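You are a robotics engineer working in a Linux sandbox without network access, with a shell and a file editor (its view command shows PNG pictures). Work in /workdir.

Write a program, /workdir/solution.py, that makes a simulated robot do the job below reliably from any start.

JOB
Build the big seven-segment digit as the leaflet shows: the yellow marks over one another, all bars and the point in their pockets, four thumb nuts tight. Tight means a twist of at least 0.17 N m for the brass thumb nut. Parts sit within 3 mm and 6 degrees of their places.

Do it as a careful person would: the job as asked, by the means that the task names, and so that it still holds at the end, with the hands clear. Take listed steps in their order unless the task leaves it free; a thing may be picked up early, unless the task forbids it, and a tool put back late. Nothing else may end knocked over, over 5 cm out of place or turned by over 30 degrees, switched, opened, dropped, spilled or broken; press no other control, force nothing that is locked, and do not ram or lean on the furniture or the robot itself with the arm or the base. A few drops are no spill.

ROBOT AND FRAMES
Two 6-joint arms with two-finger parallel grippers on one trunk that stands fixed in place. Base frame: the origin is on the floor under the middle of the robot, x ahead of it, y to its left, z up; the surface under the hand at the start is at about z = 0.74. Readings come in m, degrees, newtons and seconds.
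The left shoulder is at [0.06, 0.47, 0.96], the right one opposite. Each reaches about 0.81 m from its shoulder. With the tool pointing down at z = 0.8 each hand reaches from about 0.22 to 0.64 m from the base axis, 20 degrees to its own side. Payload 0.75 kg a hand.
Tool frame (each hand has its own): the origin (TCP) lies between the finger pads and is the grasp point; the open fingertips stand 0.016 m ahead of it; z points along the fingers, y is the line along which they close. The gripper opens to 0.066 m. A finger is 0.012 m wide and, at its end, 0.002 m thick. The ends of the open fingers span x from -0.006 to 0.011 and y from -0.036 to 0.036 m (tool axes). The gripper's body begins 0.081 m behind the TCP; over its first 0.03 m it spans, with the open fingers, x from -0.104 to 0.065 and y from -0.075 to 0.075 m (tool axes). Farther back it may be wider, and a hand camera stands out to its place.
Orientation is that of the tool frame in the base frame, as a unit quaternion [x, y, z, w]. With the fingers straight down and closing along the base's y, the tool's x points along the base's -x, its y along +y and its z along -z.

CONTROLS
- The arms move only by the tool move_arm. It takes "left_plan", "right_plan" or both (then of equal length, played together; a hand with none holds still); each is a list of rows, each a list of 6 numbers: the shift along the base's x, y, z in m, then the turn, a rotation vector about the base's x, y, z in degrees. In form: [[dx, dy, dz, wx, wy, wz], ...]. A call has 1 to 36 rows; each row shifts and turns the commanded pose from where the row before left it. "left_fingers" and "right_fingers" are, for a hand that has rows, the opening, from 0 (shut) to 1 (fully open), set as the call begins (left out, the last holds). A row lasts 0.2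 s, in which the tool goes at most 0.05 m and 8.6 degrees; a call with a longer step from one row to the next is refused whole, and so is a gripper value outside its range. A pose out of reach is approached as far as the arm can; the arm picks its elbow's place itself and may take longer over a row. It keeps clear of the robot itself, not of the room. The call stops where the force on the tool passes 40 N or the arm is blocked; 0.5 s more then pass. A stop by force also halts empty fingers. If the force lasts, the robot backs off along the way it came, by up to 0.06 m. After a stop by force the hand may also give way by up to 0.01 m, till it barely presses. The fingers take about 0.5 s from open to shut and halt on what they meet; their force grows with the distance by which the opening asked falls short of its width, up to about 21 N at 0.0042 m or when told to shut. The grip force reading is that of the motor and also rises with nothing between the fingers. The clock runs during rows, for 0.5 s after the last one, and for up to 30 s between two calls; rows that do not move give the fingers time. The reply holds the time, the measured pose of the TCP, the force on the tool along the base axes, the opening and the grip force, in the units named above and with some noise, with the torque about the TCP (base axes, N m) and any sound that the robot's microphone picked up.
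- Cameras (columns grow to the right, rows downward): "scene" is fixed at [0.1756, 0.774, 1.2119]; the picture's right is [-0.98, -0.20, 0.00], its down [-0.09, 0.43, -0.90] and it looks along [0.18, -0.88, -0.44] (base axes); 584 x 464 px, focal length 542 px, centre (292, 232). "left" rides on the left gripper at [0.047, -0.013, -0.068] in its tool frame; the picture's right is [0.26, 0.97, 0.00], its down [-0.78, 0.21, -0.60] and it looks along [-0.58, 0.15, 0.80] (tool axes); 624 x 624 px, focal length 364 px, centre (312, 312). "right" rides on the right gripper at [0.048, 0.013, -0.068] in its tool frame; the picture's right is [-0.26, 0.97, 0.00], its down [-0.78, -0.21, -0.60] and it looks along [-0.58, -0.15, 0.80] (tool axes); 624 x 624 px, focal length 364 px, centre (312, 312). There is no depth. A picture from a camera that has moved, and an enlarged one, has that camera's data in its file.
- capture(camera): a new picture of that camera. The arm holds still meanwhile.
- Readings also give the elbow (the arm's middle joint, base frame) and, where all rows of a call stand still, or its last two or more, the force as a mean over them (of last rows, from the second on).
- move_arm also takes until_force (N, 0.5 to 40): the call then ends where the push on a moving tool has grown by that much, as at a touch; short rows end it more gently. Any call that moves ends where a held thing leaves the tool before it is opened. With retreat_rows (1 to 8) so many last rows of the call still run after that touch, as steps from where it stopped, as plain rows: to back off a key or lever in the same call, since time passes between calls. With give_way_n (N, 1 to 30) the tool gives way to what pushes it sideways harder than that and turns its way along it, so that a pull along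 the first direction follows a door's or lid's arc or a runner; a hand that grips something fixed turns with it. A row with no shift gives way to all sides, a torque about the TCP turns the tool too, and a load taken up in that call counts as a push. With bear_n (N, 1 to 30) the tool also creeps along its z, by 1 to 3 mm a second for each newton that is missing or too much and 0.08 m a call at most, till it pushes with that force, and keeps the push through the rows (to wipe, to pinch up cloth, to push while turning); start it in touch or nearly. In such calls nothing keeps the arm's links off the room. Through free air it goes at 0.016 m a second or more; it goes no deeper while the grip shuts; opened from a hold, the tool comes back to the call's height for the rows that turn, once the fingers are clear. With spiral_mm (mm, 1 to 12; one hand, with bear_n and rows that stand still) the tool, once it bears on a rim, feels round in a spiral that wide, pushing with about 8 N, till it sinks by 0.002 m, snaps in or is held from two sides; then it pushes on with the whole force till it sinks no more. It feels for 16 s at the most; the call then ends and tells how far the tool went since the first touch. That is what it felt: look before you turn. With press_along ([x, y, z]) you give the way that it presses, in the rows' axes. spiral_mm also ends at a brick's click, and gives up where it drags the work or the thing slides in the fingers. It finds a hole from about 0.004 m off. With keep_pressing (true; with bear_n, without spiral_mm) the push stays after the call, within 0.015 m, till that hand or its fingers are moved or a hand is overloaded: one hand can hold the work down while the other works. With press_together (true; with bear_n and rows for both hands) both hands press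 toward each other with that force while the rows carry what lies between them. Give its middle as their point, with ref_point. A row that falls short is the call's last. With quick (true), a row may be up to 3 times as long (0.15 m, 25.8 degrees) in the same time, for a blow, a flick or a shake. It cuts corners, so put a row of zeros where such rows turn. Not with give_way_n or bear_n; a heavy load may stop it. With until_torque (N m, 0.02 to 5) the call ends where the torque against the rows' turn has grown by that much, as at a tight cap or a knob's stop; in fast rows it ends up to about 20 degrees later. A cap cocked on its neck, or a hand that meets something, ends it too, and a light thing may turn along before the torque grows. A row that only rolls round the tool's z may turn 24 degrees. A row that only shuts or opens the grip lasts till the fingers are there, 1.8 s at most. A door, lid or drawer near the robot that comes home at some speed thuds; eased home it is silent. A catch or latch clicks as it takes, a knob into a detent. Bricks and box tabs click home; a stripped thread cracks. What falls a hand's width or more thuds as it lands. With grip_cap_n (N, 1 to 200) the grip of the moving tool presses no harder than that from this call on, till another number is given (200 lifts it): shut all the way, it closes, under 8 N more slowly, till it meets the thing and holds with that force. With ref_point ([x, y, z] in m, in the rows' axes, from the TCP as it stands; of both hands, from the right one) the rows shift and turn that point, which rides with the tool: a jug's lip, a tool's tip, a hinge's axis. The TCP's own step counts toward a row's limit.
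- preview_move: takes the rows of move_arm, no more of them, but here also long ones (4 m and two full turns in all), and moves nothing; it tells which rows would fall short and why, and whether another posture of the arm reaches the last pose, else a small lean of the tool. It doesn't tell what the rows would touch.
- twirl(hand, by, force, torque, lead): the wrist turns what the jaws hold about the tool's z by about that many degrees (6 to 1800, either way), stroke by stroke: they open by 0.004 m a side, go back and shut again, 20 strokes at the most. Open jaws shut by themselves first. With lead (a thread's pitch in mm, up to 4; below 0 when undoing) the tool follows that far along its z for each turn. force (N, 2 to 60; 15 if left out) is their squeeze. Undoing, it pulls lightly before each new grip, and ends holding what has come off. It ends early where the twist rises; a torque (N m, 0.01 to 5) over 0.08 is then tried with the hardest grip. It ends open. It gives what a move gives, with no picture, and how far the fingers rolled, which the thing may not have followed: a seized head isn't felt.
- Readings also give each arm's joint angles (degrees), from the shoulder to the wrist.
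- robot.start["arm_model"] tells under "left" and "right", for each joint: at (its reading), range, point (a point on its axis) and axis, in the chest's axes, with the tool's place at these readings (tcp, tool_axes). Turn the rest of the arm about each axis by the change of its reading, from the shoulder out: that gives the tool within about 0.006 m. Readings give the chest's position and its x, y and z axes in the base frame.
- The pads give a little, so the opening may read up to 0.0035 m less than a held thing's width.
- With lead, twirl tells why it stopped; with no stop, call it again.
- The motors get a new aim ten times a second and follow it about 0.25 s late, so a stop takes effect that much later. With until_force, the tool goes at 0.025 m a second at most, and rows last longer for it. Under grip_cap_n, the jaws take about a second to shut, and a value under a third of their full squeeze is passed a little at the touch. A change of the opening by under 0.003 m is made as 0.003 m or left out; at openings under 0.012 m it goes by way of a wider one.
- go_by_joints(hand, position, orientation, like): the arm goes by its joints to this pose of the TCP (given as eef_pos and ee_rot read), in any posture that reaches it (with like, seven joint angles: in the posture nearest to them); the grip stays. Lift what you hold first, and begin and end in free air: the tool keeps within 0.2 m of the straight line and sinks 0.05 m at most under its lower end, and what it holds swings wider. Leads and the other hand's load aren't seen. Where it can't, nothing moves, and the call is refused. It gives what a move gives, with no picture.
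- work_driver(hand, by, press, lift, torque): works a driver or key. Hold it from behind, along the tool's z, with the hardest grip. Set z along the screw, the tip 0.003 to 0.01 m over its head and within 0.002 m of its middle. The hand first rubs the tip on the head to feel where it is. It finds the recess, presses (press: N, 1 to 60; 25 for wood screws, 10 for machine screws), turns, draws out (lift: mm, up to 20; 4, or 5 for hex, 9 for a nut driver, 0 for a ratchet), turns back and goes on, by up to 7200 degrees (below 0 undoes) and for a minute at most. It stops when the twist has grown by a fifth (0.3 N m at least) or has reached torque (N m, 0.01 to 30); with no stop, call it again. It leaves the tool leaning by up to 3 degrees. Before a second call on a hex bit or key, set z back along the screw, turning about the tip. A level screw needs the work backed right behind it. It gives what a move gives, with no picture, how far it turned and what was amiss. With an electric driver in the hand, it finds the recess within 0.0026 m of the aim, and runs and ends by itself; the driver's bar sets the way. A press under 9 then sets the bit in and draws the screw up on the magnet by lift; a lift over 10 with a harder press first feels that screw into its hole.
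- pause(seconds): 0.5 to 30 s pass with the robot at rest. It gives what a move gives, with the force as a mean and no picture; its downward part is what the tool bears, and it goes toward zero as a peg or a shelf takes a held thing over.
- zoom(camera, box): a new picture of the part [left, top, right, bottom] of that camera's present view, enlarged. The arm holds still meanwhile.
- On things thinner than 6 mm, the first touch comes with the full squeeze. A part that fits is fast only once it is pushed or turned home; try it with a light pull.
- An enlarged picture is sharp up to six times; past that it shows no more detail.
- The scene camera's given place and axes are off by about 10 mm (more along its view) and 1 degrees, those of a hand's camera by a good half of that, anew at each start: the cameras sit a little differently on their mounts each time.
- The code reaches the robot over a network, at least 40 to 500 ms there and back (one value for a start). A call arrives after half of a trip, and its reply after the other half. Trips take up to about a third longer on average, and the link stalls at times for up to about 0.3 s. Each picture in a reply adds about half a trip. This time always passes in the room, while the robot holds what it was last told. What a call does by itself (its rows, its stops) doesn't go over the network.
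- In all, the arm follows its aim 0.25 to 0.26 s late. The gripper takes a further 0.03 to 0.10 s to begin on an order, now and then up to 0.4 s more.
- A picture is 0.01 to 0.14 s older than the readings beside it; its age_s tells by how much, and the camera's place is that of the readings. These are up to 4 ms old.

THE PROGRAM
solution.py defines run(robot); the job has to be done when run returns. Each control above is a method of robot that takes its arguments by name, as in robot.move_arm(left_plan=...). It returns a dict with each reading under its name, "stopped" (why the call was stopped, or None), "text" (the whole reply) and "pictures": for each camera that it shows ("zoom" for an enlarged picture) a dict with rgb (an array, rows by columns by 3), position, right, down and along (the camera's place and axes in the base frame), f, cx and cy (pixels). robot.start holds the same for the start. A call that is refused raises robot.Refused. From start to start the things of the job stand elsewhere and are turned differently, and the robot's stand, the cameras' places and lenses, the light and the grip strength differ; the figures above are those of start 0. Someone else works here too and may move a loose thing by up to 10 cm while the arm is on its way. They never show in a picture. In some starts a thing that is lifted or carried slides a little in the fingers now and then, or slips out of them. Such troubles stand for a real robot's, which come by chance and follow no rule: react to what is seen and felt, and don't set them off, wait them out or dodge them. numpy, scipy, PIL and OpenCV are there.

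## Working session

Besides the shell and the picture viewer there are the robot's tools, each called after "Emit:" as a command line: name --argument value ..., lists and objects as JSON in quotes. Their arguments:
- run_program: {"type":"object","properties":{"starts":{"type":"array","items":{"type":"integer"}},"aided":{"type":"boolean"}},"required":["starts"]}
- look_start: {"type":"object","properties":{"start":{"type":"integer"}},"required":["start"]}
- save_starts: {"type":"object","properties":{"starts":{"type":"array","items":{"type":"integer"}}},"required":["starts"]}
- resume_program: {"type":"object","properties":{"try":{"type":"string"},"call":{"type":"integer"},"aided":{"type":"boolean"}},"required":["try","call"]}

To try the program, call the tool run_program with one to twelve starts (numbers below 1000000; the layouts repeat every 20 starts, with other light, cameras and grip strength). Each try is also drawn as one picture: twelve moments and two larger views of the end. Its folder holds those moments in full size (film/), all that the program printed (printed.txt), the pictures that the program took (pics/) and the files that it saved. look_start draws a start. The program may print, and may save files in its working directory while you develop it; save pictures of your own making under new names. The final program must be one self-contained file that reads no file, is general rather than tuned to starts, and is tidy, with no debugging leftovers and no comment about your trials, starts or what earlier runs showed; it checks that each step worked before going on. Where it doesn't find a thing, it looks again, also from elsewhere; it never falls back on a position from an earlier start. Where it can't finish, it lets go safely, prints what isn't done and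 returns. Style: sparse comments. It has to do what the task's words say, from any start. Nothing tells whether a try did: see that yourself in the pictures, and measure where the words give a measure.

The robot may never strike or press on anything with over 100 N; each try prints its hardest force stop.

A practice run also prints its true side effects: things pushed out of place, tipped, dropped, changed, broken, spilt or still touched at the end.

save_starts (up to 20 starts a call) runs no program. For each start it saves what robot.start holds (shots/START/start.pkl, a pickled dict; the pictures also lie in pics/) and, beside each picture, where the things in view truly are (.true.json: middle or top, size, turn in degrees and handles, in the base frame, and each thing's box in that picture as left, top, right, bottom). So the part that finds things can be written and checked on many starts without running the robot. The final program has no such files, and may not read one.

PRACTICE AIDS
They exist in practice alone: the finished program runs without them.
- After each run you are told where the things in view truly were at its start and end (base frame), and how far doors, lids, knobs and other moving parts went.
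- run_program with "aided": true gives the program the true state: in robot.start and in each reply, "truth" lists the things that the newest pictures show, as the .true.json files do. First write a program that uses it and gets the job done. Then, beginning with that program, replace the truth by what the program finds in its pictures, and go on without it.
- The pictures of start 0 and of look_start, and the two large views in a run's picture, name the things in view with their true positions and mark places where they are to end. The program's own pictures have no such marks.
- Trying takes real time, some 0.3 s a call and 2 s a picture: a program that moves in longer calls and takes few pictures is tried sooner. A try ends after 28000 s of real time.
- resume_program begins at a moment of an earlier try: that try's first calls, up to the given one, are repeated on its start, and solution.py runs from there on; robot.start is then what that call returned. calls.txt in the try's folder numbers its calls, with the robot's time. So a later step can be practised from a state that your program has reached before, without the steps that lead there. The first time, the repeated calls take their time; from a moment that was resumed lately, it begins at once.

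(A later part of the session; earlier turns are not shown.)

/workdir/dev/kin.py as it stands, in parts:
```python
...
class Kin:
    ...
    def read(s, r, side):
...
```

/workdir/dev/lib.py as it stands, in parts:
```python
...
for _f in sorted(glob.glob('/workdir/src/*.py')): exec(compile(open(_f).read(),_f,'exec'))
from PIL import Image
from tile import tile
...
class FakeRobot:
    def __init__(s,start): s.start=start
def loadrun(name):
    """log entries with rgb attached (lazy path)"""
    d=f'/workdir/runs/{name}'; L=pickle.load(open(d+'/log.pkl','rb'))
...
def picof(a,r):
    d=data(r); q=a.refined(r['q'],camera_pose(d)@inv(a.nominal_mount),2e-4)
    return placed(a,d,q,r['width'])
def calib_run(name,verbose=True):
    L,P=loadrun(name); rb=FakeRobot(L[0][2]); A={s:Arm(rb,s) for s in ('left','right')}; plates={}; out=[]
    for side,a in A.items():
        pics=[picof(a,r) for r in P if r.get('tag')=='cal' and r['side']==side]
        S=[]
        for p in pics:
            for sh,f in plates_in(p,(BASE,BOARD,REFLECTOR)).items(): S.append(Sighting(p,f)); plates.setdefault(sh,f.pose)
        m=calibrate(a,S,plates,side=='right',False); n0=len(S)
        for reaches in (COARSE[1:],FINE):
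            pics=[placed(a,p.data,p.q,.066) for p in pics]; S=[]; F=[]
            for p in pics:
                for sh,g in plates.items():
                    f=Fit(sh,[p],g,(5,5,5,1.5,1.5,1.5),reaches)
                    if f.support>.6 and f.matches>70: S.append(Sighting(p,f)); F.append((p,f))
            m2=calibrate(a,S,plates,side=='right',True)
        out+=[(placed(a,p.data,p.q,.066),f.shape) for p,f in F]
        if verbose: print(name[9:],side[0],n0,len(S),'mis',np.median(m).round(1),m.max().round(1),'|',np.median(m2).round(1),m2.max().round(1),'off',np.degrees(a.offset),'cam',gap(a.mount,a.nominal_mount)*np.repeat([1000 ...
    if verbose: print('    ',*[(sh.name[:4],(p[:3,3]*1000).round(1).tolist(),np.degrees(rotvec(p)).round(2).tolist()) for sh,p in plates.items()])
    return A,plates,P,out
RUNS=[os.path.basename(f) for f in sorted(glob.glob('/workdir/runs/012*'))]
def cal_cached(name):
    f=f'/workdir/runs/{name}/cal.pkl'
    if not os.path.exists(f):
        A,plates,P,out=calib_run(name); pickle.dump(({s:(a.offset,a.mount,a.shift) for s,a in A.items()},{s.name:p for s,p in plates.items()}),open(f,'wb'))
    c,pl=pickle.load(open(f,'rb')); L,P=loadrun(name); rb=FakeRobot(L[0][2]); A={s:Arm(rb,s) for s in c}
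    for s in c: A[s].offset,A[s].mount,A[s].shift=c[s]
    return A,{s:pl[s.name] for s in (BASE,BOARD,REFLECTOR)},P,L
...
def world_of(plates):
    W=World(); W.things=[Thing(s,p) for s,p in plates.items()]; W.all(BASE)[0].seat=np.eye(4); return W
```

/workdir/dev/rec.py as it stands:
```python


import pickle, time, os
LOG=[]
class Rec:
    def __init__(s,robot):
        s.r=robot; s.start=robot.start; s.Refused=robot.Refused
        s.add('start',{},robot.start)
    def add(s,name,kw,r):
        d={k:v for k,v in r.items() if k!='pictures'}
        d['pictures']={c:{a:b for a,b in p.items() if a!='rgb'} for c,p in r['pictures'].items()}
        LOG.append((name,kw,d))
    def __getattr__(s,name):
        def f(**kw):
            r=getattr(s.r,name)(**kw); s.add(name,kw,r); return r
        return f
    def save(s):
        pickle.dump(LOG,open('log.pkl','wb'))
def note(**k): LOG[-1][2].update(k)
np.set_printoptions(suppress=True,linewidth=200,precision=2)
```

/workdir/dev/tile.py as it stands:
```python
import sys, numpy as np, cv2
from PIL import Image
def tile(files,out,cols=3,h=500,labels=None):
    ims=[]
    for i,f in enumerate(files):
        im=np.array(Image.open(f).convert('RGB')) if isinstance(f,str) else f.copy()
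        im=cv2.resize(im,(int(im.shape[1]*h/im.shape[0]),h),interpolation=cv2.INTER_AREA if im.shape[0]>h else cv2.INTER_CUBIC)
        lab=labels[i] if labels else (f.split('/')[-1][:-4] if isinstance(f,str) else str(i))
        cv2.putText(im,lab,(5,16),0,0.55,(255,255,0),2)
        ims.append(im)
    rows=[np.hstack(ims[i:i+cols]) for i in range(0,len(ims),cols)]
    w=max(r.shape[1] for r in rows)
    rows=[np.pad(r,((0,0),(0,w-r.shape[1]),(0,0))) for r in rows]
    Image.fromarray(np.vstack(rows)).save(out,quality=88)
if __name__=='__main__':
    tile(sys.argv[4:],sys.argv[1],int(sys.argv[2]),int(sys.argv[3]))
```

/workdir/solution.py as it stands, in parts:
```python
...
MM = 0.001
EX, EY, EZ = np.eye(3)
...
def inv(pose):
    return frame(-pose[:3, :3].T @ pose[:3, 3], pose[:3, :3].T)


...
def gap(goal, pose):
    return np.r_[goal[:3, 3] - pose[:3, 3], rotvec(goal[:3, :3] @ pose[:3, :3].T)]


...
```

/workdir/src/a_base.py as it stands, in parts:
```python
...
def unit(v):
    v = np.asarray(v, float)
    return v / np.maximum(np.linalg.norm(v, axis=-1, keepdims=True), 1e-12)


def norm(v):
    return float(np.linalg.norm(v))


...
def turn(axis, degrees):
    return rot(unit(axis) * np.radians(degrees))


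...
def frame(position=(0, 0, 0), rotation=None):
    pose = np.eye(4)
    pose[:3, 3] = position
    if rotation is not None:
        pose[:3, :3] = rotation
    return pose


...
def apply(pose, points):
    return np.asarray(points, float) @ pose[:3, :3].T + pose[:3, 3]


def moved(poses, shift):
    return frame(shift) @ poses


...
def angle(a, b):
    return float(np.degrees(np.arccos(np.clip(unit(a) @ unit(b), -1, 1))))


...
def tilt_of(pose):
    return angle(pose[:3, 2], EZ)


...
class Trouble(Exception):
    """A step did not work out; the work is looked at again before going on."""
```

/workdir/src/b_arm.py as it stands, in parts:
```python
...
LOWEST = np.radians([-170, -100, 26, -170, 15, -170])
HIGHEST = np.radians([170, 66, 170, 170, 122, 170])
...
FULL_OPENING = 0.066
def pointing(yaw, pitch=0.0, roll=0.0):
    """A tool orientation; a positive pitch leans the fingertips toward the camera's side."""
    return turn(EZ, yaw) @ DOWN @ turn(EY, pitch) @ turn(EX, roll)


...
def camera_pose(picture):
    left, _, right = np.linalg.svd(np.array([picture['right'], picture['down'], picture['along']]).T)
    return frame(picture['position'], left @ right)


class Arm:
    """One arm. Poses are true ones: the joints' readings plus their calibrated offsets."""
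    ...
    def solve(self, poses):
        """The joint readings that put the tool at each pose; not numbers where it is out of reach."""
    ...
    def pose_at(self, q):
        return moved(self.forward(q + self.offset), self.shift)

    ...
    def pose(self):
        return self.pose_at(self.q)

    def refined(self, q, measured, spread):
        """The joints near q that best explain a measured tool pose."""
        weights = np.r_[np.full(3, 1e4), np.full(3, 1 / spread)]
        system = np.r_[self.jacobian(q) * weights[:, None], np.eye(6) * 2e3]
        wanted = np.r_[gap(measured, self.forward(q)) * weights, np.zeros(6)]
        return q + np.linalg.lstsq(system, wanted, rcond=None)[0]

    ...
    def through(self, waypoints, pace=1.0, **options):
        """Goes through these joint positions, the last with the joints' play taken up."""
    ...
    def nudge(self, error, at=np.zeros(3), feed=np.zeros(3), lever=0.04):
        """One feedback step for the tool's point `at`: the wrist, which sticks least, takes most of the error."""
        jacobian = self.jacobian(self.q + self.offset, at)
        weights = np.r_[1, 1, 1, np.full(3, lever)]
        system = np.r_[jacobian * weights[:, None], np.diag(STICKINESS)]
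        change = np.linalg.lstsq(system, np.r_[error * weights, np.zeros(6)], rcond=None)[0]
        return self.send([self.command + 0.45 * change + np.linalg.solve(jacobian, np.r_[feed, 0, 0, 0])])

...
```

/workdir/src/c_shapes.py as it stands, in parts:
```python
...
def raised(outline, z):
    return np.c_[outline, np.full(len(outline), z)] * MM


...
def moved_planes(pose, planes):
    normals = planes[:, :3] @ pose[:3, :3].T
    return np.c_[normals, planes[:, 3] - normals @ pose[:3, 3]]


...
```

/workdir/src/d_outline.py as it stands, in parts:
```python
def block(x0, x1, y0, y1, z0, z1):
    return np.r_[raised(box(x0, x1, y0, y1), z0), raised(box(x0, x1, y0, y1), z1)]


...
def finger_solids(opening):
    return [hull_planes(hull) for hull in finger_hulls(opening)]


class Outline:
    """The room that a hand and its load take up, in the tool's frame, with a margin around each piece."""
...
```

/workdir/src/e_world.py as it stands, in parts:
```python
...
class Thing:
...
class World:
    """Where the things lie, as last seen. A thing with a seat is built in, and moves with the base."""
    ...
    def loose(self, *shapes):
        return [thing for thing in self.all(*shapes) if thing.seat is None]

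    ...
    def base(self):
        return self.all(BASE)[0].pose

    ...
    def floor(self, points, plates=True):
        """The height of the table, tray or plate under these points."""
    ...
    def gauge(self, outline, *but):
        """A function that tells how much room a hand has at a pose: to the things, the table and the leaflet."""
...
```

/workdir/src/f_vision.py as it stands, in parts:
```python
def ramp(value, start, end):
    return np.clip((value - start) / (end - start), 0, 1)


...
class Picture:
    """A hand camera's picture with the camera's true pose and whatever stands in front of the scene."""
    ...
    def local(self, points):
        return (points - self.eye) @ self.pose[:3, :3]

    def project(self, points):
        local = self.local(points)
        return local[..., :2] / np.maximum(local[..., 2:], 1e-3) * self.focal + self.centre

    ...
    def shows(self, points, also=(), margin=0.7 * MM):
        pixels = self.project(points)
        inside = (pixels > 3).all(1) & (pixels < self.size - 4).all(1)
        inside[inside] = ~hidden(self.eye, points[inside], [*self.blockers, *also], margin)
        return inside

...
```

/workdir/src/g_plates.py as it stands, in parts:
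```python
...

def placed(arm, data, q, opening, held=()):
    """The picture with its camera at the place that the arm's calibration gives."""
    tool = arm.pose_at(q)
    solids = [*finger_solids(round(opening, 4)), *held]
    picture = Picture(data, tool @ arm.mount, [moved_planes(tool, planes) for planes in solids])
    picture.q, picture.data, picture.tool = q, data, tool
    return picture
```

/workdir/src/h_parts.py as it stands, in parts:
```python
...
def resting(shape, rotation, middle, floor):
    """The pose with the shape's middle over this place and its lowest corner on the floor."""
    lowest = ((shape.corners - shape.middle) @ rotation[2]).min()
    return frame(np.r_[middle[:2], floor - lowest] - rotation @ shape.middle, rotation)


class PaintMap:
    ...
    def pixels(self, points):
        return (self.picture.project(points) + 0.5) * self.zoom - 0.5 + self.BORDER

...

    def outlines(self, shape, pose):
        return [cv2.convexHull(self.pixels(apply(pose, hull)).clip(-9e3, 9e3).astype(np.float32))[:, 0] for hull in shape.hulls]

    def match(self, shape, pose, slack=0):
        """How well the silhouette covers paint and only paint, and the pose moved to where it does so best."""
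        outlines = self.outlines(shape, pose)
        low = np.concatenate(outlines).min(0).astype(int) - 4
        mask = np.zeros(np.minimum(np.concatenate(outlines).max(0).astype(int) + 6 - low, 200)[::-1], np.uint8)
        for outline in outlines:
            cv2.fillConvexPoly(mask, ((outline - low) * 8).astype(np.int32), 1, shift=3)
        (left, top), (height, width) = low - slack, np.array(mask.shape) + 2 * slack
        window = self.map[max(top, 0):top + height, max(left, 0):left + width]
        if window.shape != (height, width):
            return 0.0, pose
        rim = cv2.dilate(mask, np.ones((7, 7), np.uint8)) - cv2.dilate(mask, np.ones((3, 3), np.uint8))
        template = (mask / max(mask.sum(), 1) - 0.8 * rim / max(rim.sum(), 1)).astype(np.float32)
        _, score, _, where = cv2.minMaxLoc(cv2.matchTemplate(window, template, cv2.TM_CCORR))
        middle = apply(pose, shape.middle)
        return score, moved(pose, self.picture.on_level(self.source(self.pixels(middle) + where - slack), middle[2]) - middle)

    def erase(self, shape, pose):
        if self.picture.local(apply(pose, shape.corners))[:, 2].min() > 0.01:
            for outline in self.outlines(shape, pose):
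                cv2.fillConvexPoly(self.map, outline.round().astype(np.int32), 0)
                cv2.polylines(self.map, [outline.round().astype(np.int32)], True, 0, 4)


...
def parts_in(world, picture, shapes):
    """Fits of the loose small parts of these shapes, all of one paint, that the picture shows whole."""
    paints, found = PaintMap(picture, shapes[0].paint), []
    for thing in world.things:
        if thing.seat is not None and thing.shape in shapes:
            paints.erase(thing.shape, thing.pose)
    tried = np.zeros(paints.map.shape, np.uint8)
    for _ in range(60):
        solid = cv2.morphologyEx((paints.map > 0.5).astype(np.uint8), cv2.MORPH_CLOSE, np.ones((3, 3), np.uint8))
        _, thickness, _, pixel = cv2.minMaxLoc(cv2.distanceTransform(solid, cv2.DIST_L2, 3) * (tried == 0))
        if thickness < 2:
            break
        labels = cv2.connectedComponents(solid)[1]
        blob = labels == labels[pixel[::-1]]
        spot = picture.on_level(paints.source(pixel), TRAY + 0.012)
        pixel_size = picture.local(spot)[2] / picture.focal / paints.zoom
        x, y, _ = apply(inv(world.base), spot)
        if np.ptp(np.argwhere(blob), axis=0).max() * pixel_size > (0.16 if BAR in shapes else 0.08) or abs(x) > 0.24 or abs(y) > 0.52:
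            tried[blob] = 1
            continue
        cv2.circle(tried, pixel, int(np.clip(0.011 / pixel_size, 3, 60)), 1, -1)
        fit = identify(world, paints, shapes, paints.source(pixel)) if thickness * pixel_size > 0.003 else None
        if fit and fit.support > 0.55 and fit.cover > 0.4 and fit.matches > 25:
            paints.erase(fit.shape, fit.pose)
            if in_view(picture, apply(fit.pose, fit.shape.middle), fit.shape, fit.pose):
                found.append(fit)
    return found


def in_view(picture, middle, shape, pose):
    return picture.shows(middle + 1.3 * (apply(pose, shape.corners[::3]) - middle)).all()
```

View /workdir/view/a.jpg

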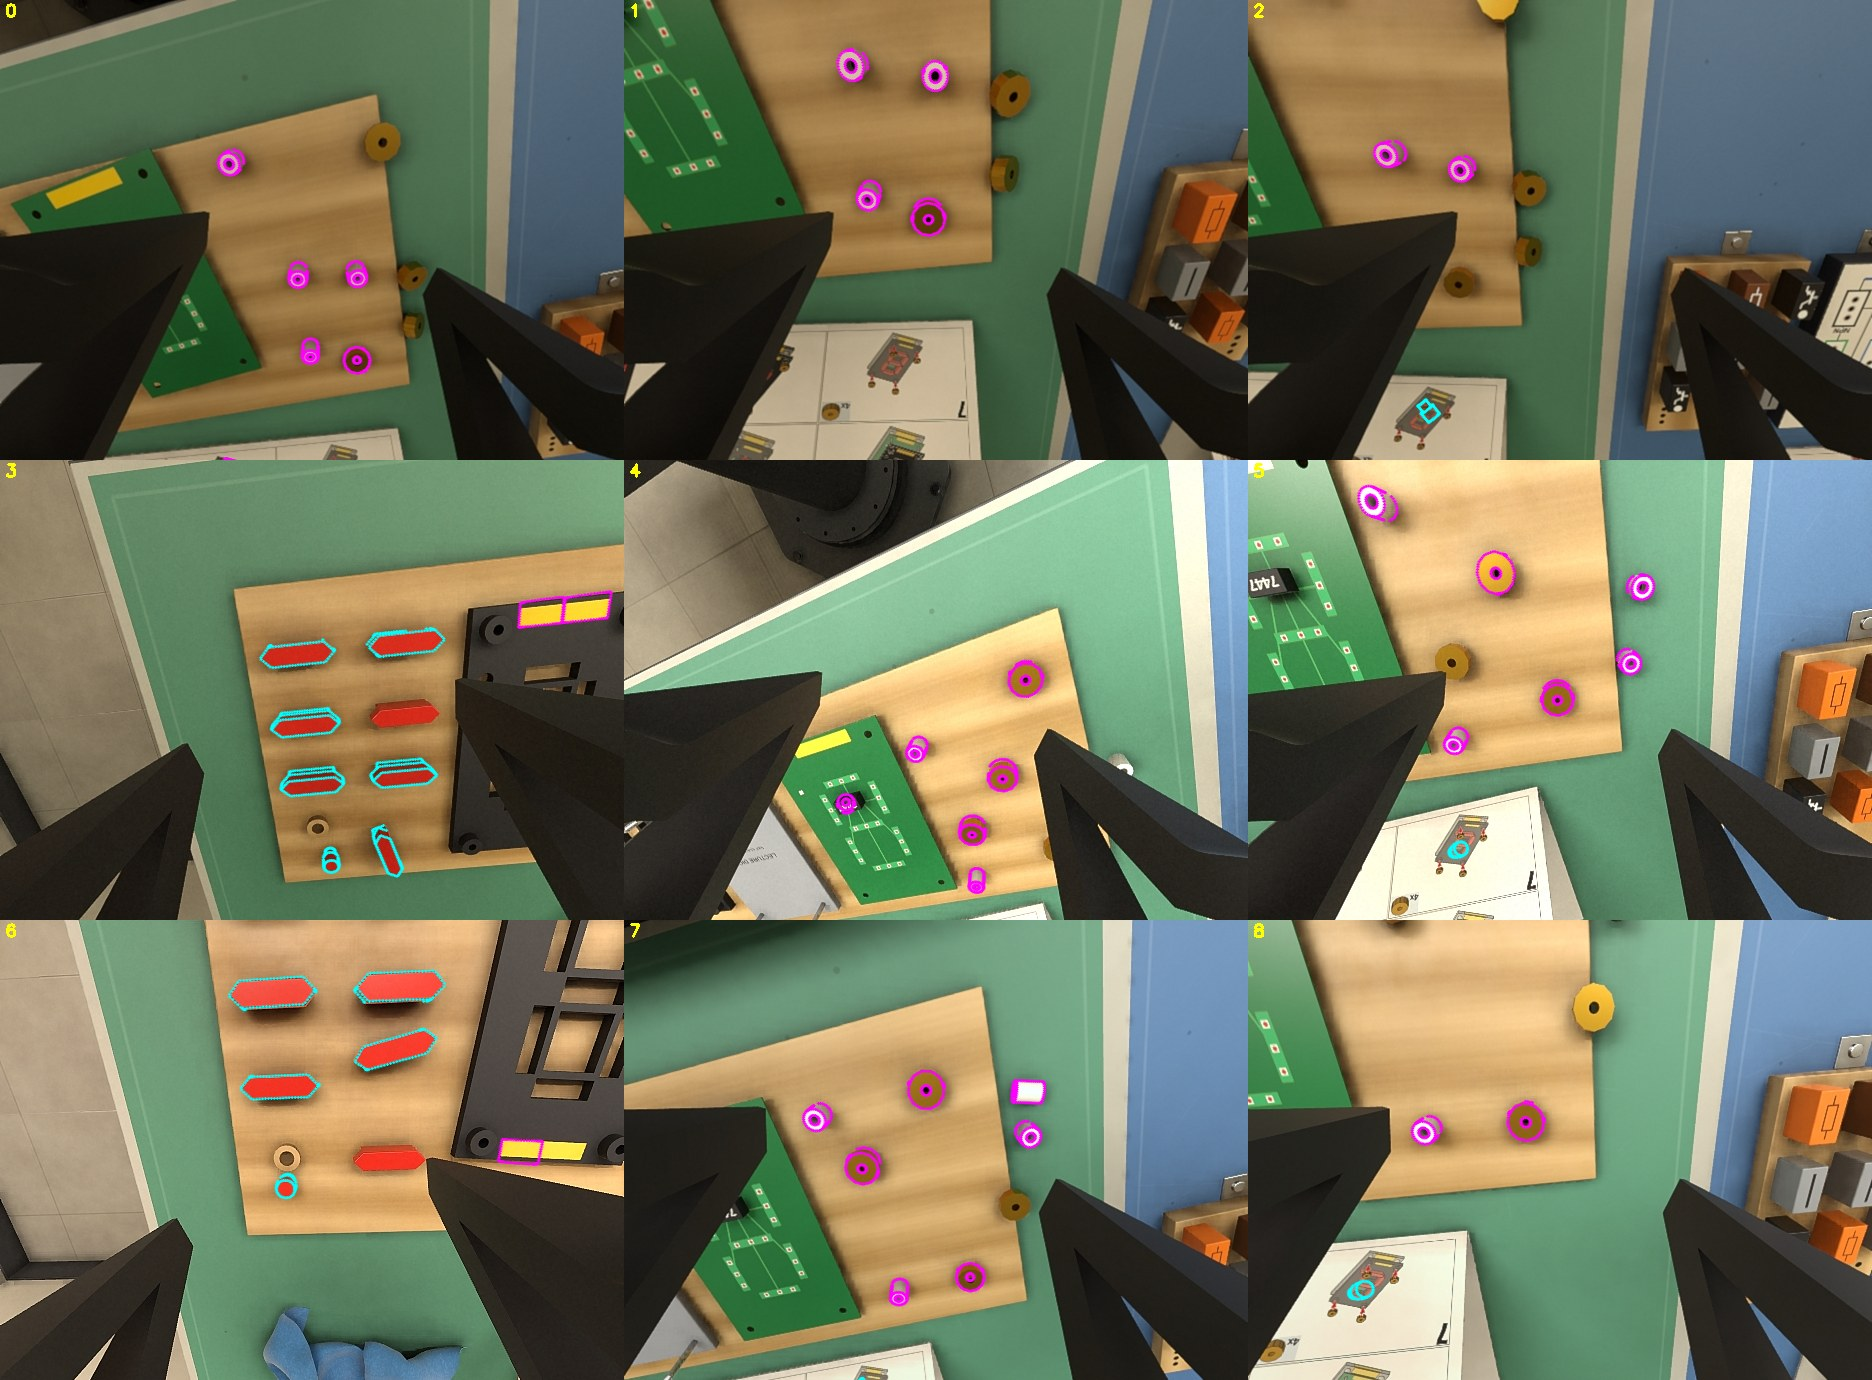

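```bash
cd /workdir && python3 - <<'E'
s=open('src/h_parts.py').read()
s=s.replace('''    def outlines(self, shape, pose):
        return [cv2.convexHull(self.pixels(apply(pose, hull)).clip(-9e3, 9e3).astype(np.float32))[:, 0] for hull in shape.hulls]
''','''    def outlines(self, hulls, pose):
        return [cv2.convexHull(self.pixels(apply(pose, hull)).clip(-9e3, 9e3).astype(np.float32))[:, 0] for hull in hulls]
''')
s=s.replace("outlines = self.outlines(shape, pose)","outlines = self.outlines(shape.hulls, pose)")
s=s.replace('''    def erase(self, shape, pose):
        if self.picture.local(apply(pose, shape.corners))[:, 2].min() > 0.01:
            for outline in self.outlines(shape, pose):''','''    def erase(self, hulls, pose):
        if self.picture.local(apply(pose, np.concatenate(hulls)))[:, 2].min() > 0.01:
            for outline in self.outlines(hulls, pose):''')
s=s.replace('''        if thing.seat is not None and thing.shape in shapes:
            paints.erase(thing.shape, thing.pose)
''','''        if thing.seat is not None and thing.shape in shapes:
            paints.erase(thing.shape.hulls, thing.pose)
        elif thing.shape in PLATES and NUT in shapes:
            paints.erase([thing.shape.points[thing.shape.paints == GOLD]], thing.pose)
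''')
s=s.replace("paints.erase(fit.shape, fit.pose)","paints.erase(fit.shape.hulls, fit.pose)")
s=s.replace('''cv2.MORPH_CLOSE, np.ones((3, 3), np.uint8))
        _, thickness''','''cv2.MORPH_CLOSE, np.ones((3, 3), np.uint8))
        solid = cv2.morphologyEx(solid, cv2.MORPH_OPEN, np.ones((5, 5), np.uint8))
        _, thickness''')
s=s.replace('''        if np.ptp(np.argwhere(blob), axis=0).max() * pixel_size > (0.16 if BAR in shapes else 0.08) or abs(x) > 0.24 or abs(y) > 0.52:''','''        sprawls = np.ptp(np.argwhere(blob), axis=0).max() * pixel_size > (0.16 if BAR in shapes else 0.07)
        if sprawls or not (-0.24 < x < (0.16 if -0.15 < y < 0.33 else 0.24) and -0.47 < y < 0.5):''')
s=s.replace("fit.cover > 0.4 and fit.matches > 25","fit.cover > 0.5 and fit.matches > 25")
s=s.replace('''            if in_view(picture, apply(fit.pose, fit.shape.middle), fit.shape, fit.pose):
                found.append(fit)
    return found


def in_view(picture, middle, shape, pose):
    return picture.shows(middle + 1.3 * (apply(pose, shape.corners[::3]) - middle)).all()
''','''            if in_view(picture, fit, 1.5 if fit.shape is POINT else 1.05):
                found.append(fit)
    return found


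def in_view(picture, thing, swell, others=()):
    """Whether the picture shows the whole of a thing's place, swollen by this factor."""
    shape = thing.shape
    return picture.shows(apply(thing.pose, shape.middle + swell * (shape.cloud[::5] - shape.middle)), others).all()
''')
open('src/h_parts.py','w').write(s)
E
cd dev && python3 v6.py
```

```text
110 l 6 ['nut e1 tilt38/0 s0.78 c0.90 n69'] MISS ['nut27']
110 l 6 ['nut e2 tilt1/27 s0.64 c0.90 n67']  
110 l 4 ['nut e2 tilt9/27 s0.66 c0.89 n64', 'nut e2 tilt20/54 s0.80 c0.88 n70']  
135 r 5 [] MISS ['bar0']
21 l 5 ['nut e67 tilt1/0 s0.75 c0.84 n81']  
42 l 7 ['nut e2 tilt86/55 s0.62 c0.76 n42']  
42 l 6 ['nut e2 tilt2/55 s0.60 c0.84 n53']  
63 l 8 ['nut e4 tilt3/0 s0.96 c0.91 n100']  
63 l 5 ['nut e2 tilt24/52 s0.77 c0.85 n68']  
84 l 5 ['spacer e106 tilt61/0 s0.60 c0.62 n55']  
84 l 6 ['nut e1 tilt16/0 s0.78 c0.93 n69']  
84 r 3 ['point e16 tilt1/0 s0.64 c0.61 n47']  
54.80216193199158 [0.84 1.84 3.75]
```

```bash
cd /workdir && python3 - <<'E'
s=open('src/g_plates.py').read()
a=s.index('def placed(arm')
s=s[:a].rstrip()+'\n'
open('src/g_plates.py','w').write(s)
E
cat > src/i_hand.py <<'E'


def valid(q):
    return np.isfinite(q).all(-1)


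@functools.lru_cache(None)
def orientations(yaws, pitches, rolls=(0,)):
    return np.array([frame(rotation=pointing(*angles)) for angles in itertools.product(yaws, pitches, rolls)])


class Hand(Arm):
    """An arm with its camera and its load, moving among the things of the world."""

    def __init__(self, robot, side, world):
        super().__init__(robot, side)
        self.world, self.lens = world, robot.start['pictures'][side]
        self.held, self.grip, self.parked = None, None, False

    def placed(self, data, q=None, width=None):
        """The picture with its camera at the place that the calibration gives."""
        q = self.refined(self.q, camera_pose(data) @ inv(self.nominal_mount), 2e-4) if q is None else q
        tool, width = self.pose_at(q), self.width if width is None else width
        picture = Picture(data, tool @ self.mount, [moved_planes(tool, planes) for planes in finger_solids(round(width, 4))])
        picture.q, picture.data, picture.tool, picture.width = q, data, tool, width
        return picture

    def snap(self, middle=None, radius=0.0):
        """A picture; with a middle, an enlarged one of what lies within the radius."""
        whole = self.placed(self.lens, self.q)
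        half = 1e3 if middle is None else max(52, radius * whole.focal / max(whole.local(middle)[2], 0.01))
        if half > 0.4 * whole.size.min():
            data = self.robot.capture(camera=self.side)['pictures'][self.side]
        else:
            pixel = np.clip(whole.project(middle), half, whole.size - half)
            data = self.robot.zoom(camera=self.side, box=np.r_[pixel - half, pixel + half].round().astype(int).tolist())['pictures']['zoom']
        note(side=self.side, q=self.q, width=self.width, things=describe(self.world), held=self.held and (self.held.shape.name, self.grip))  #dbg
        return self.placed(data)

    def outline(self):
        load = []
        if self.held:
            (x0, y0, z0), (x1, y1, z1) = self.held.shape.corners.min(0) / MM, self.held.shape.corners.max(0) / MM
            load = [apply(self.grip, block(x0, x1, y0, y1, z0, z1))]
        return Outline(self.width, load)

    def travel(self, q):
        """Goes to these joint positions on the lowest path that is free."""
        room = self.world.gauge(self.outline(), self.held) if self.world.things else lambda pose: 1
        needed = min(0.018, room(self.pose) - 2 * MM, room(self.pose_at(q)) - 2 * MM)
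        detours = [[end - np.radians(lift) * np.eye(6)[1] for end in (self.q, q)] for lift in (0, 4, 8, 13, 20)]
        tucked = [np.r_[end[0], np.radians([-8, 98]), end[3:]] for end in (self.q, q)]
        best = None
        for stops in detours + [[detours[2][0], *tucked, detours[2][1]]]:
            path = [self.q, *stops, q]
            least = min(room(self.pose_at(between)) for a, b in itertools.pairwise(path)
                        for between in np.linspace(a, b, 2 + int(np.abs(b - a) @ (40, 40, 30, 15, 15, 9))))
            if best is None or least > best[0]:
                best = least, [b for a, b in itertools.pairwise(path) if norm(b - a) > 1e-6]
            if least > needed:
                break
        if best[0] < min(needed, 0.004):
            raise Trouble('no free path for the ' + self.side + ' hand')
        self.parked = False
        if best[1] and not self.through(best[1], 0.75 if self.held else 1):
            raise Trouble('the ' + self.side + ' arm was stopped on its way')

    def park(self):
        if not self.parked:
            self.travel(self.solve(frame((0.25, 0.45 * self.sign, 1.0), pointing(0))))
            self.parked = True

    def straight(self, shift, pace=1.0):
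        """Goes in a straight line, as far as the arm reaches."""
        count = math.ceil(norm(shift) / (0.008 * pace))
        path = self.solve(np.array([moved(self.pose, shift * (i + 1) / count) for i in range(count)]))
        path = list(itertools.takewhile(valid, path))
        return bool(path) and self.through(path) and len(path) == count

    def viewpoints(self, target, distance, turned):
        """Joint positions from which the camera sees the target past the fingers, and how obliquely."""
        sight = unit([-0.29, 0.075 * self.sign, 0.95])
        poses = moved(turned @ frame(-self.mount[:3, 3] - distance * sight), target)
        q, oblique = self.solve(poses), np.degrees(np.arccos(-turned[:, 2, :3] @ sight))
        keep = valid(q) & (q[:, 2] > 0.55) & (np.abs(q[:, 5]) < 2.7) & (oblique < 44)
        return q[keep], oblique[keep]

    def look(self, target, distance, radius=None, unlike=None):
        """A picture of the target from above, or None; with `unlike`, from another side than that eye's."""
        q, oblique = self.viewpoints(target, distance, orientations(range(-180, 180, 15), range(-40, 41, 10), (-15, 0, 15)))
        cost = np.abs(q - self.q) @ (1, 1, 1, 0.6, 0.6, 0.3) + (oblique / 20) ** 2
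        if unlike is not None:
            cost += [8 * ramp(angle((self.pose_at(one) @ self.mount)[:3, 3] - target, unlike - target), 35, 10) for one in q]
        room = self.world.gauge(self.outline(), self.held)
        for one in q[np.argsort(cost)[:60]]:
            if room(self.pose_at(one)) > 0.015:
                self.travel(one)
                return self.snap() if radius is None else self.snap(target, radius)
        return None

    def error(self, goal, at):
        return gap(goal @ frame(at), self.pose @ frame(at))

    def sink(self, goal, at, height, tolerance, lever=0.04):
        """Lowers the tool's point `at` along the goal's vertical, to this height over it; False if it is held up."""
        lag = 0.0
        for step in range(70):
            error = self.error(goal, at)
            above, aside = -error[2] - height, norm(error[:2]) + lever * abs(error[5]) / 2
            note(err=error.copy(), lag=lag)  #dbg
            if above < 0.6 * MM and (aside < tolerance or above < -2 * MM or step > 40):
                return True
            feed = np.clip(0.35 * above, 1.2 * MM, 8 * MM) * (above > 0.6 * MM and aside < tolerance + 0.2 * above + step * 2e-5)
            if lag > 11 * MM or not self.nudge(error * (1, 1, 0, 1, 1, 1), at, -EZ * feed, lever):
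                return False
            lag = max(0.0, lag + feed + error[2] - self.error(goal, at)[2])
        return False
E
cat > src/j_plan.py <<'E'


HOVER = 0.05
AROUND = range(0, 360, 30)
# Per shape: the point between the pads, the headings along which they close, the width, and a surcharge.
GRIPS = {
    SPACER: [((0, 0, 10), AROUND, 15, 0)],
    NUT: [((0, 0, 8), AROUND, 24.1, 0)],
    POINT: [((0, 0, 16.5), AROUND, 14, 0)],
    BAR: [((0, 0, 16.5), (90, 270), 14, 0), ((9, 0, 16.5), (90, 270), 14, 1), ((-9, 0, 16.5), (90, 270), 14, 1),
          ((0, 0, 16), (0, 180), 52, 5)],
    BOARD: [((CHIP_X, 0, 9), (0, 180), 14, 0), ((CHIP_X, 0, 9), (90, 270), 26, 5)],
    REFLECTOR: [((0, 0, 5.5), (0, 180), 22, 0)],
}


@functools.lru_cache(None)
def grasps(shape):
    """All tool poses on a shape, in its frame, with their widths and surcharges."""
    rows = [(frame(np.array(point) * MM, pointing(heading - 90, pitch)) @ frame(EZ * 2.5 * MM - FINGERTIP), width * MM, extra)
            for point, headings, width, extra in GRIPS[shape] for heading in headings for pitch in np.arange(-180, 180, 7.5)]
    return tuple(np.array(column) for column in zip(*rows))


def strain(hand, poses, rise=HOVER):
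    """How awkward these tool poses are for a hand; infinite where it cannot come down to them."""
    cost = np.full(poses.shape[:-2], np.inf)
    steep = poses[..., 2, 2] < -0.59
    q, above = hand.solve(poses[steep]), hand.solve(moved(poses[steep], EZ * rise))
    edge = np.degrees(np.minimum(np.minimum(q, above) - LOWEST, HIGHEST - np.maximum(q, above)))
    tilt = np.degrees(np.arccos(np.clip(-poses[steep][:, 2, 2], -1, 1)))
    total = (tilt / 32) ** 2 + (np.clip(1 - edge / (10, 10, 26, 20, 12, 15), 0, 1) ** 2).sum(1) * 3
    cost[steep] = np.where(edge.min(1) > 3, total, np.inf)
    return cost


class Plan:
    def __init__(self, cost, hand, grasp, width, goal):
        self.cost, self.hand, self.grasp, self.width, self.goal = cost, hand, grasp, width, goal


def plan_carry(hands, world, thing, goals, surcharges, rise):
    """The easiest way for one hand to take a thing to one of the goals without touching anything else, or None."""
    poses, widths, extras = grasps(thing.shape)
    options = []
    for number, hand in enumerate(hands):
        pick = strain(hand, thing.pose @ poses) + extras
        usable = np.flatnonzero(np.isfinite(pick))
        total = pick[usable] + strain(hand, goals[:, None] @ poses[usable], rise) + surcharges[:, None]
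        goal, grasp = np.nonzero(np.isfinite(total))
        options.append(np.c_[total[goal, grasp], np.full(len(goal), number), usable[grasp], goal])
    options = np.concatenate(options)
    gauges, known, best = {}, {}, None

    def crowding(pose, width, *but):
        key = (pose.round(4) + 0.0).tobytes(), width, but
        if key not in known:
            if key[1:] not in gauges:
                gauges[key[1:]] = world.gauge(Outline(min(width + 0.011, FULL_OPENING)), *but)
            room = gauges[key[1:]](moved(pose, EZ * 2.5 * MM))
            known[key] = ramp(room, 5 * MM, 2.5 * MM) if room > 2.5 * MM else np.inf
        return known[key]

    for cost, *indices in options[np.argsort(options[:, 0])[:30000]]:
        if (best and cost >= best.cost) or len(known) > 900:
            break
        number, grasp, goal = map(int, indices)
        cost += crowding(thing.pose @ poses[grasp], widths[grasp])
        cost += crowding(goals[goal] @ poses[grasp], widths[grasp], thing) if np.isfinite(cost) else 0
        if cost < (best.cost if best else np.inf):
            best = Plan(cost, hands[number], poses[grasp], widths[grasp], goals[goal])
    return best


def effort(hands, shape, starts, goals, rise):
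    """For each start, the least strain of carrying a shape on to a goal."""
    poses, _, extras = grasps(shape)
    least = np.full(len(starts), np.inf)
    for hand in hands:
        place = strain(hand, goals[:, None] @ poses, rise).min(0) + extras
        usable = np.isfinite(place)
        if usable.any():
            least = np.minimum(least, (strain(hand, starts[:, None] @ poses[usable]) + place[usable]).min(1))
    return least


def turned(pose, yaws):
    return np.array([pose @ frame(rotation=turn(EZ, yaw)) for yaw in yaws])


def variants(shape, pose):
    """The poses in which a shape looks the same as in this one."""
    if shape in PLATES:
        return pose[None]
    poses = turned(pose, (0, 180) if shape is BAR else range(0, 360, 15))
    return np.r_[poses, poses @ frame(EZ * shape.height, turn(EY, 180))] if shape is SPACER else poses


def resting_places(world, thing):
    """Free places where a thing can be set down to be gripped anew."""
    if thing.shape in PLATES:
        side = 1 if thing.shape is BOARD else -1
        return turned(world.base @ frame((0, 0.155 * side, 0.008 * (side > 0))), (0, 180))
    spots = [(x, y) for x in (-105, -40, 0, 40, 105) for y in (0, *range(95, 360, 40), *range(-95, -300, -40))]
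    spots = apply(world.base, raised(np.array(spots), 0))
    spots[:, 2] = world.floor(spots)
    others = np.concatenate([apply(other.pose, other.shape.cloud) for other in world.things if other is not thing])
    on_plate = world.all(BASE)[0].shape.top + 0.002 if len(world.loose(BOARD)) else 0.002
    free = [spot for spot in spots if spot[2] < TRAY + on_plate
            and np.linalg.norm((others[others[:, 2] > spot[2] + 0.003] - spot)[:, :2], axis=1).min() > thing.shape.radius + 0.014]
    free.sort(key=lambda spot: norm(spot - thing.middle) + 1.3 * norm(spot - world.base[:3, 3]))
    rotations = [np.eye(3)] if tilt_of(thing.pose) < 120 or thing.shape in (SPACER, NUT) else [turn(EX, 90)]
    return np.array([resting(thing.shape, turn(EZ, yaw) @ rotation, spot, spot[2])
                     for spot in free[:24] for rotation in rotations for yaw in AROUND]).reshape(-1, 4, 4)


def plan_next(hands, world, thing, goal, rise):
    """The next leg of a thing's way to its goal; `final` tells whether it ends there."""
    goals = variants(thing.shape, goal)
    direct = plan_carry(hands, world, thing, goals, np.zeros(len(goals)), rise)
    relay, places = None, resting_places(world, thing) if not direct or direct.cost > 3.5 else []
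    if len(places):
        onward = np.minimum(effort(hands, thing.shape, places, goals, rise), 30 if tilt_of(thing.pose) > 120 else np.inf)
        relay = plan_carry(hands, world, thing, places, 2.5 + onward, HOVER)
    plan = min(filter(None, (direct, relay)), key=lambda plan: plan.cost, default=None)
    if plan is None:
        raise Trouble('no hand can bring the ' + thing.shape.name + ' to its place')
    plan.final = plan is direct
    return plan
E
cat >> dev/rec.py <<'E'
def describe(world): return [(t.shape.name,t.pose.copy(),None if t.seat is None else t.seat.copy()) for t in world.things]
SHAPES={s.name:s for s in (BASE,BOARD,REFLECTOR,SPACER,NUT,BAR,POINT)}
def restore(world,things):
    world.things=[]
    for n,p,s in things:
        t=Thing(SHAPES[n],p); t.seat=s; world.things.append(t)
E
python3 - <<'E'
s=open('/workdir/dev/lib.py').read()
s=s.replace("from PIL import Image","exec(open('/workdir/dev/rec.py').read())\nLOG.append(('',{},{}))\nfrom PIL import Image")
s=s.replace("return placed(a,d,q,r['width'])","return a.placed(d,q,r['width'])").replace("placed(a,p.data,p.q,.066)","a.placed(p.data,p.q,.066)")
s=s.replace("A={s:Arm(rb,s) for s in ('left','right')}","A={s:Hand(rb,s,World()) for s in ('left','right')}").replace("A={s:Arm(rb,s) for s in c}","A={s:Hand(rb,s,World()) for s in c}")
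s=s.replace("def __init__(s,start): s.start=start","""def __init__(s,start):
        s.start=start
        for p in start['pictures'].values(): p.setdefault('rgb',np.zeros((624,624,3),'u1'))""")
open('/workdir/dev/lib.py','w').write(s)
E
cd dev && cat > p1.py <<'E'
from lib import *
for n in RUNS:
    A,plates,P,L=cal_cached(n); W=world_of(plates); H=list(A.values())
    for r in [r for r in P if r['tag']=='survey']:
        p=picof(A[r['side']],r)
        for shapes in ((SPACER,),(NUT,),(BAR,POINT)):
            for f in parts_in(W,p,shapes):
                t=Thing(f.shape,f.pose)
                if f.support>.7 and not any(norm(o.middle-t.middle)<.012 for o in W.things): W.things.append(t)
    pickle.dump(describe(W),open(f'../runs/{n}/world.pkl','wb'))
E
python3 p1.py; cat > p2.py <<'E'
from lib import *
def show(t,goal,rise):
    t0=time.time()
    try: p=plan_next(H,W,t,goal,rise)
    except Trouble as e: return 'FAIL'
    return f"{p.hand.side[0]}{'' if p.final else '>'}{p.cost:.1f}/{180-tilt_of(t.pose@p.grasp):.0f},{180-tilt_of(p.goal@p.grasp):.0f}"+(f'[{time.time()-t0:.0f}s]' if time.time()-t0>1.5 else '')
for n in RUNS:
    A,plates,P,L=cal_cached(n); W=World(); restore(W,pickle.load(open(f'../runs/{n}/world.pkl','rb'))); H=list(A.values())
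    print(n,W.base[:2,3])
    for t in W.all(SPACER)[:4]: print('  sp',round(tilt_of(t.pose)),[show(t,W.base@frame(s+EZ*.012),.09) for s in STUDS])
    for sh,z in ((BOARD,.032),(REFLECTOR,.0344)):
        t=W.all(sh)[0]; print('  ',sh.name,show(t,W.base@frame(EZ*z),.06),end=''); t.seat=frame(EZ*z); t.pose=W.base@t.seat
    B=W.all(BAR); print('  bars',[show(B[i%len(B)],W.base@frame((x*MM,y*MM,.0344),turn(EZ,90*(i<3))),.05) for i,(x,y) in enumerate(CROSS_BARS+UPRIGHT_BARS)])
    for t in W.all(NUT)[:2]: print('  nut',round(tilt_of(t.pose)),[show(t,W.base@frame(s+EZ*.066),.04) for s in STUDS])
E
python3 p2.py
```

```text
012_start110 [ 0.54 -0.08]
  sp 1 ['l>8.7/15,15', 'l>4.7/15,15', 'l1.0/23,22', 'l>3.4/15,15']
  sp 0 ['l>8.3/0,0', 'l>4.3/0,0', 'l1.0/22,22', 'l>3.0/7,8']
  sp 0 ['l>8.3/0,0', 'l>4.3/0,0', 'l1.0/22,22', 'l>3.0/7,8']
  sp 0 ['l>8.3/0,0', 'l>4.3/0,0', 'l1.0/22,22', 'l>3.0/7,8']
   lamp board FAIL   reflector r1.8/15,15  bars ['r7.2/44,45', 'r1.1/22,23', 'r0.7/2,0', 'r2.4/30,30', 'r0.9/15,15', 'r1.2/15,15', 'r0.8/7,8']
  nut 2 ['l>6.5/2,0', 'l>4.3/2,0', 'l0.9/21,23', 'l>3.0/6,8']
  nut 38 ['l>7.2/16,22', 'l>5.0/16,22', 'l0.7/16,22', 'l3.6/24,45']
012_start135 [ 0.49 -0.09]
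  sp 0 ['l>5.3/0,0', 'l>3.3/0,0', 'l0.4/15,15', 'l3.1/37,37']
  sp 1 ['l>5.8/16,15', 'l>3.8/16,15', 'l0.5/16,15', 'l3.1/38,37']
  sp 0 ['l>5.4/0,0', 'l>3.5/0,0', 'l0.6/15,15', 'l>2.8/0,0']
  sp 1 ['l>5.3/1,0', 'l>3.3/1,0', 'l0.4/14,15', 'l3.4/38,37']
   lamp board r4.4/38,38   reflector r0.2/7,8  bars ['r1.5/22,23', 'r0.1/7,8', 'r0.4/0,0', 'r1.1/22,22', 'r0.1/7,7', 'r0.6/7,7', 'r0.4/1,0']
  nut 7 ['l4.4/38,45', 'l>3.3/7,0', 'l0.3/8,15', 'l2.3/31,37']
  nut 1 ['l>4.8/1,0', 'l>3.2/1,0', 'l0.4/14,15', 'l2.8/37,37']
012_start21 [0.39 0.02]
  sp 89 ['l5.1/46,45', 'l5.1/46,45', 'l4.8/38,53', 'l4.8/38,53']
  sp 1 ['l0.1/7,8', 'l1.4/23,23', 'l0.0/1,0', 'l0.0/1,0']
  sp 0 ['l0.1/7,8', 'l1.3/22,23', 'l0.0/0,0', 'l0.0/0,0']
  sp 1 ['l0.1/7,8', 'l1.3/22,23', 'l0.0/1,0', 'l0.0/1,0']
   lamp board l0.0/0,0   reflector r0.3/7,8  bars ['r1.1/22,23', 'r0.1/7,8', 'r0.4/1,0', 'r2.4/30,30', 'r0.2/7,8', 'r1.3/15,15', 'r0.4/2,0']
  nut 2 ['l0.1/6,8', 'l1.2/22,23', 'l0.0/2,0', 'l0.0/2,0']
  nut 12 ['l0.7/7,8', 'l1.9/14,23', 'l0.7/7,7', 'l0.7/7,7']
012_start42 [ 0.4  -0.07]
  sp 0 ['l1.7/22,22', 'l>2.5/0,0', 'l0.0/0,0', 'l1.0/22,22']
  sp 0 ['l1.7/22,22', 'l>2.5/0,0', 'l0.0/0,0', 'l1.0/22,22']
  sp 0 ['l1.7/22,22', 'l>2.5/0,0', 'l0.0/0,0', 'l1.0/22,22']
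  sp 87 ['FAIL', 'FAIL', 'FAIL', 'FAIL']
   lamp board r0.5/15,15   reflector r0.0/0,0  bars ['r0.0/0,0', 'r0.0/1,0', 'r0.4/1,0', 'r0.0/1,0', 'r0.1/8,7', 'r0.5/1,0', 'r0.4/1,0']
  nut 2 ['l1.3/20,22', 'l>2.5/2,0', 'l0.0/2,0', 'l0.9/20,22']
  nut 32 ['l1.0/7,30', 'l>3.1/17,15', 'l0.6/17,15', 'l0.7/11,22']
012_start63 [ 0.49 -0.03]
  sp 1 ['l3.0/37,38', 'l>4.0/1,0', 'l0.1/1,0', 'l1.0/22,22']
  sp 0 ['l3.0/37,38', 'l>4.0/0,0', 'l0.1/0,0', 'l1.0/22,22']
  sp 0 ['l3.0/37,38', 'l>4.0/0,0', 'l0.1/0,0', 'l1.0/22,22']
  sp 0 ['l3.0/37,38', 'l>4.0/0,0', 'l0.1/0,0', 'l1.0/22,22']
   lamp board l1.4/23,22   reflector r1.3/15,15  bars ['r3.9/37,38', 'r0.9/15,15', 'r0.9/1,0', 'r3.4/30,30', 'r0.9/15,15', 'r1.7/22,23', 'r0.8/1,0']
  nut 2 ['l2.6/35,37', 'l>3.8/2,0', 'l0.1/2,0', 'l1.0/21,22']
  nut 3 ['FAIL', 'FAIL', 'FAIL', 'FAIL']
012_start84 [ 0.49 -0.04]
  sp 1 ['l3.3/38,37', 'l>3.6/1,0', 'l0.1/7,7', 'l1.1/22,22']
  sp 1 ['l3.2/37,37', 'l>3.6/1,0', 'l0.1/7,7', 'l1.1/22,22']
  sp 0 ['l3.2/37,37', 'l>3.7/0,0', 'l0.1/7,7', 'l1.1/22,22']
  sp 88 ['FAIL', 'FAIL', 'l5.0/40,52', 'l5.0/40,52']
   lamp board l1.8/23,22   reflector r1.5/15,15  bars ['r3.2/30,30', 'r0.7/15,15', 'r0.6/2,0', 'r2.6/29,30', 'r0.7/14,15', 'r1.5/16,15', 'r0.6/2,0']
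  nut 2 ['l2.7/35,37', 'l>3.6/2,0', 'l0.1/5,7', 'l1.0/20,22']
  nut 2 ['l2.8/37,37', 'l>3.6/2,0', 'l0.1/6,7', 'l1.0/21,22']
```

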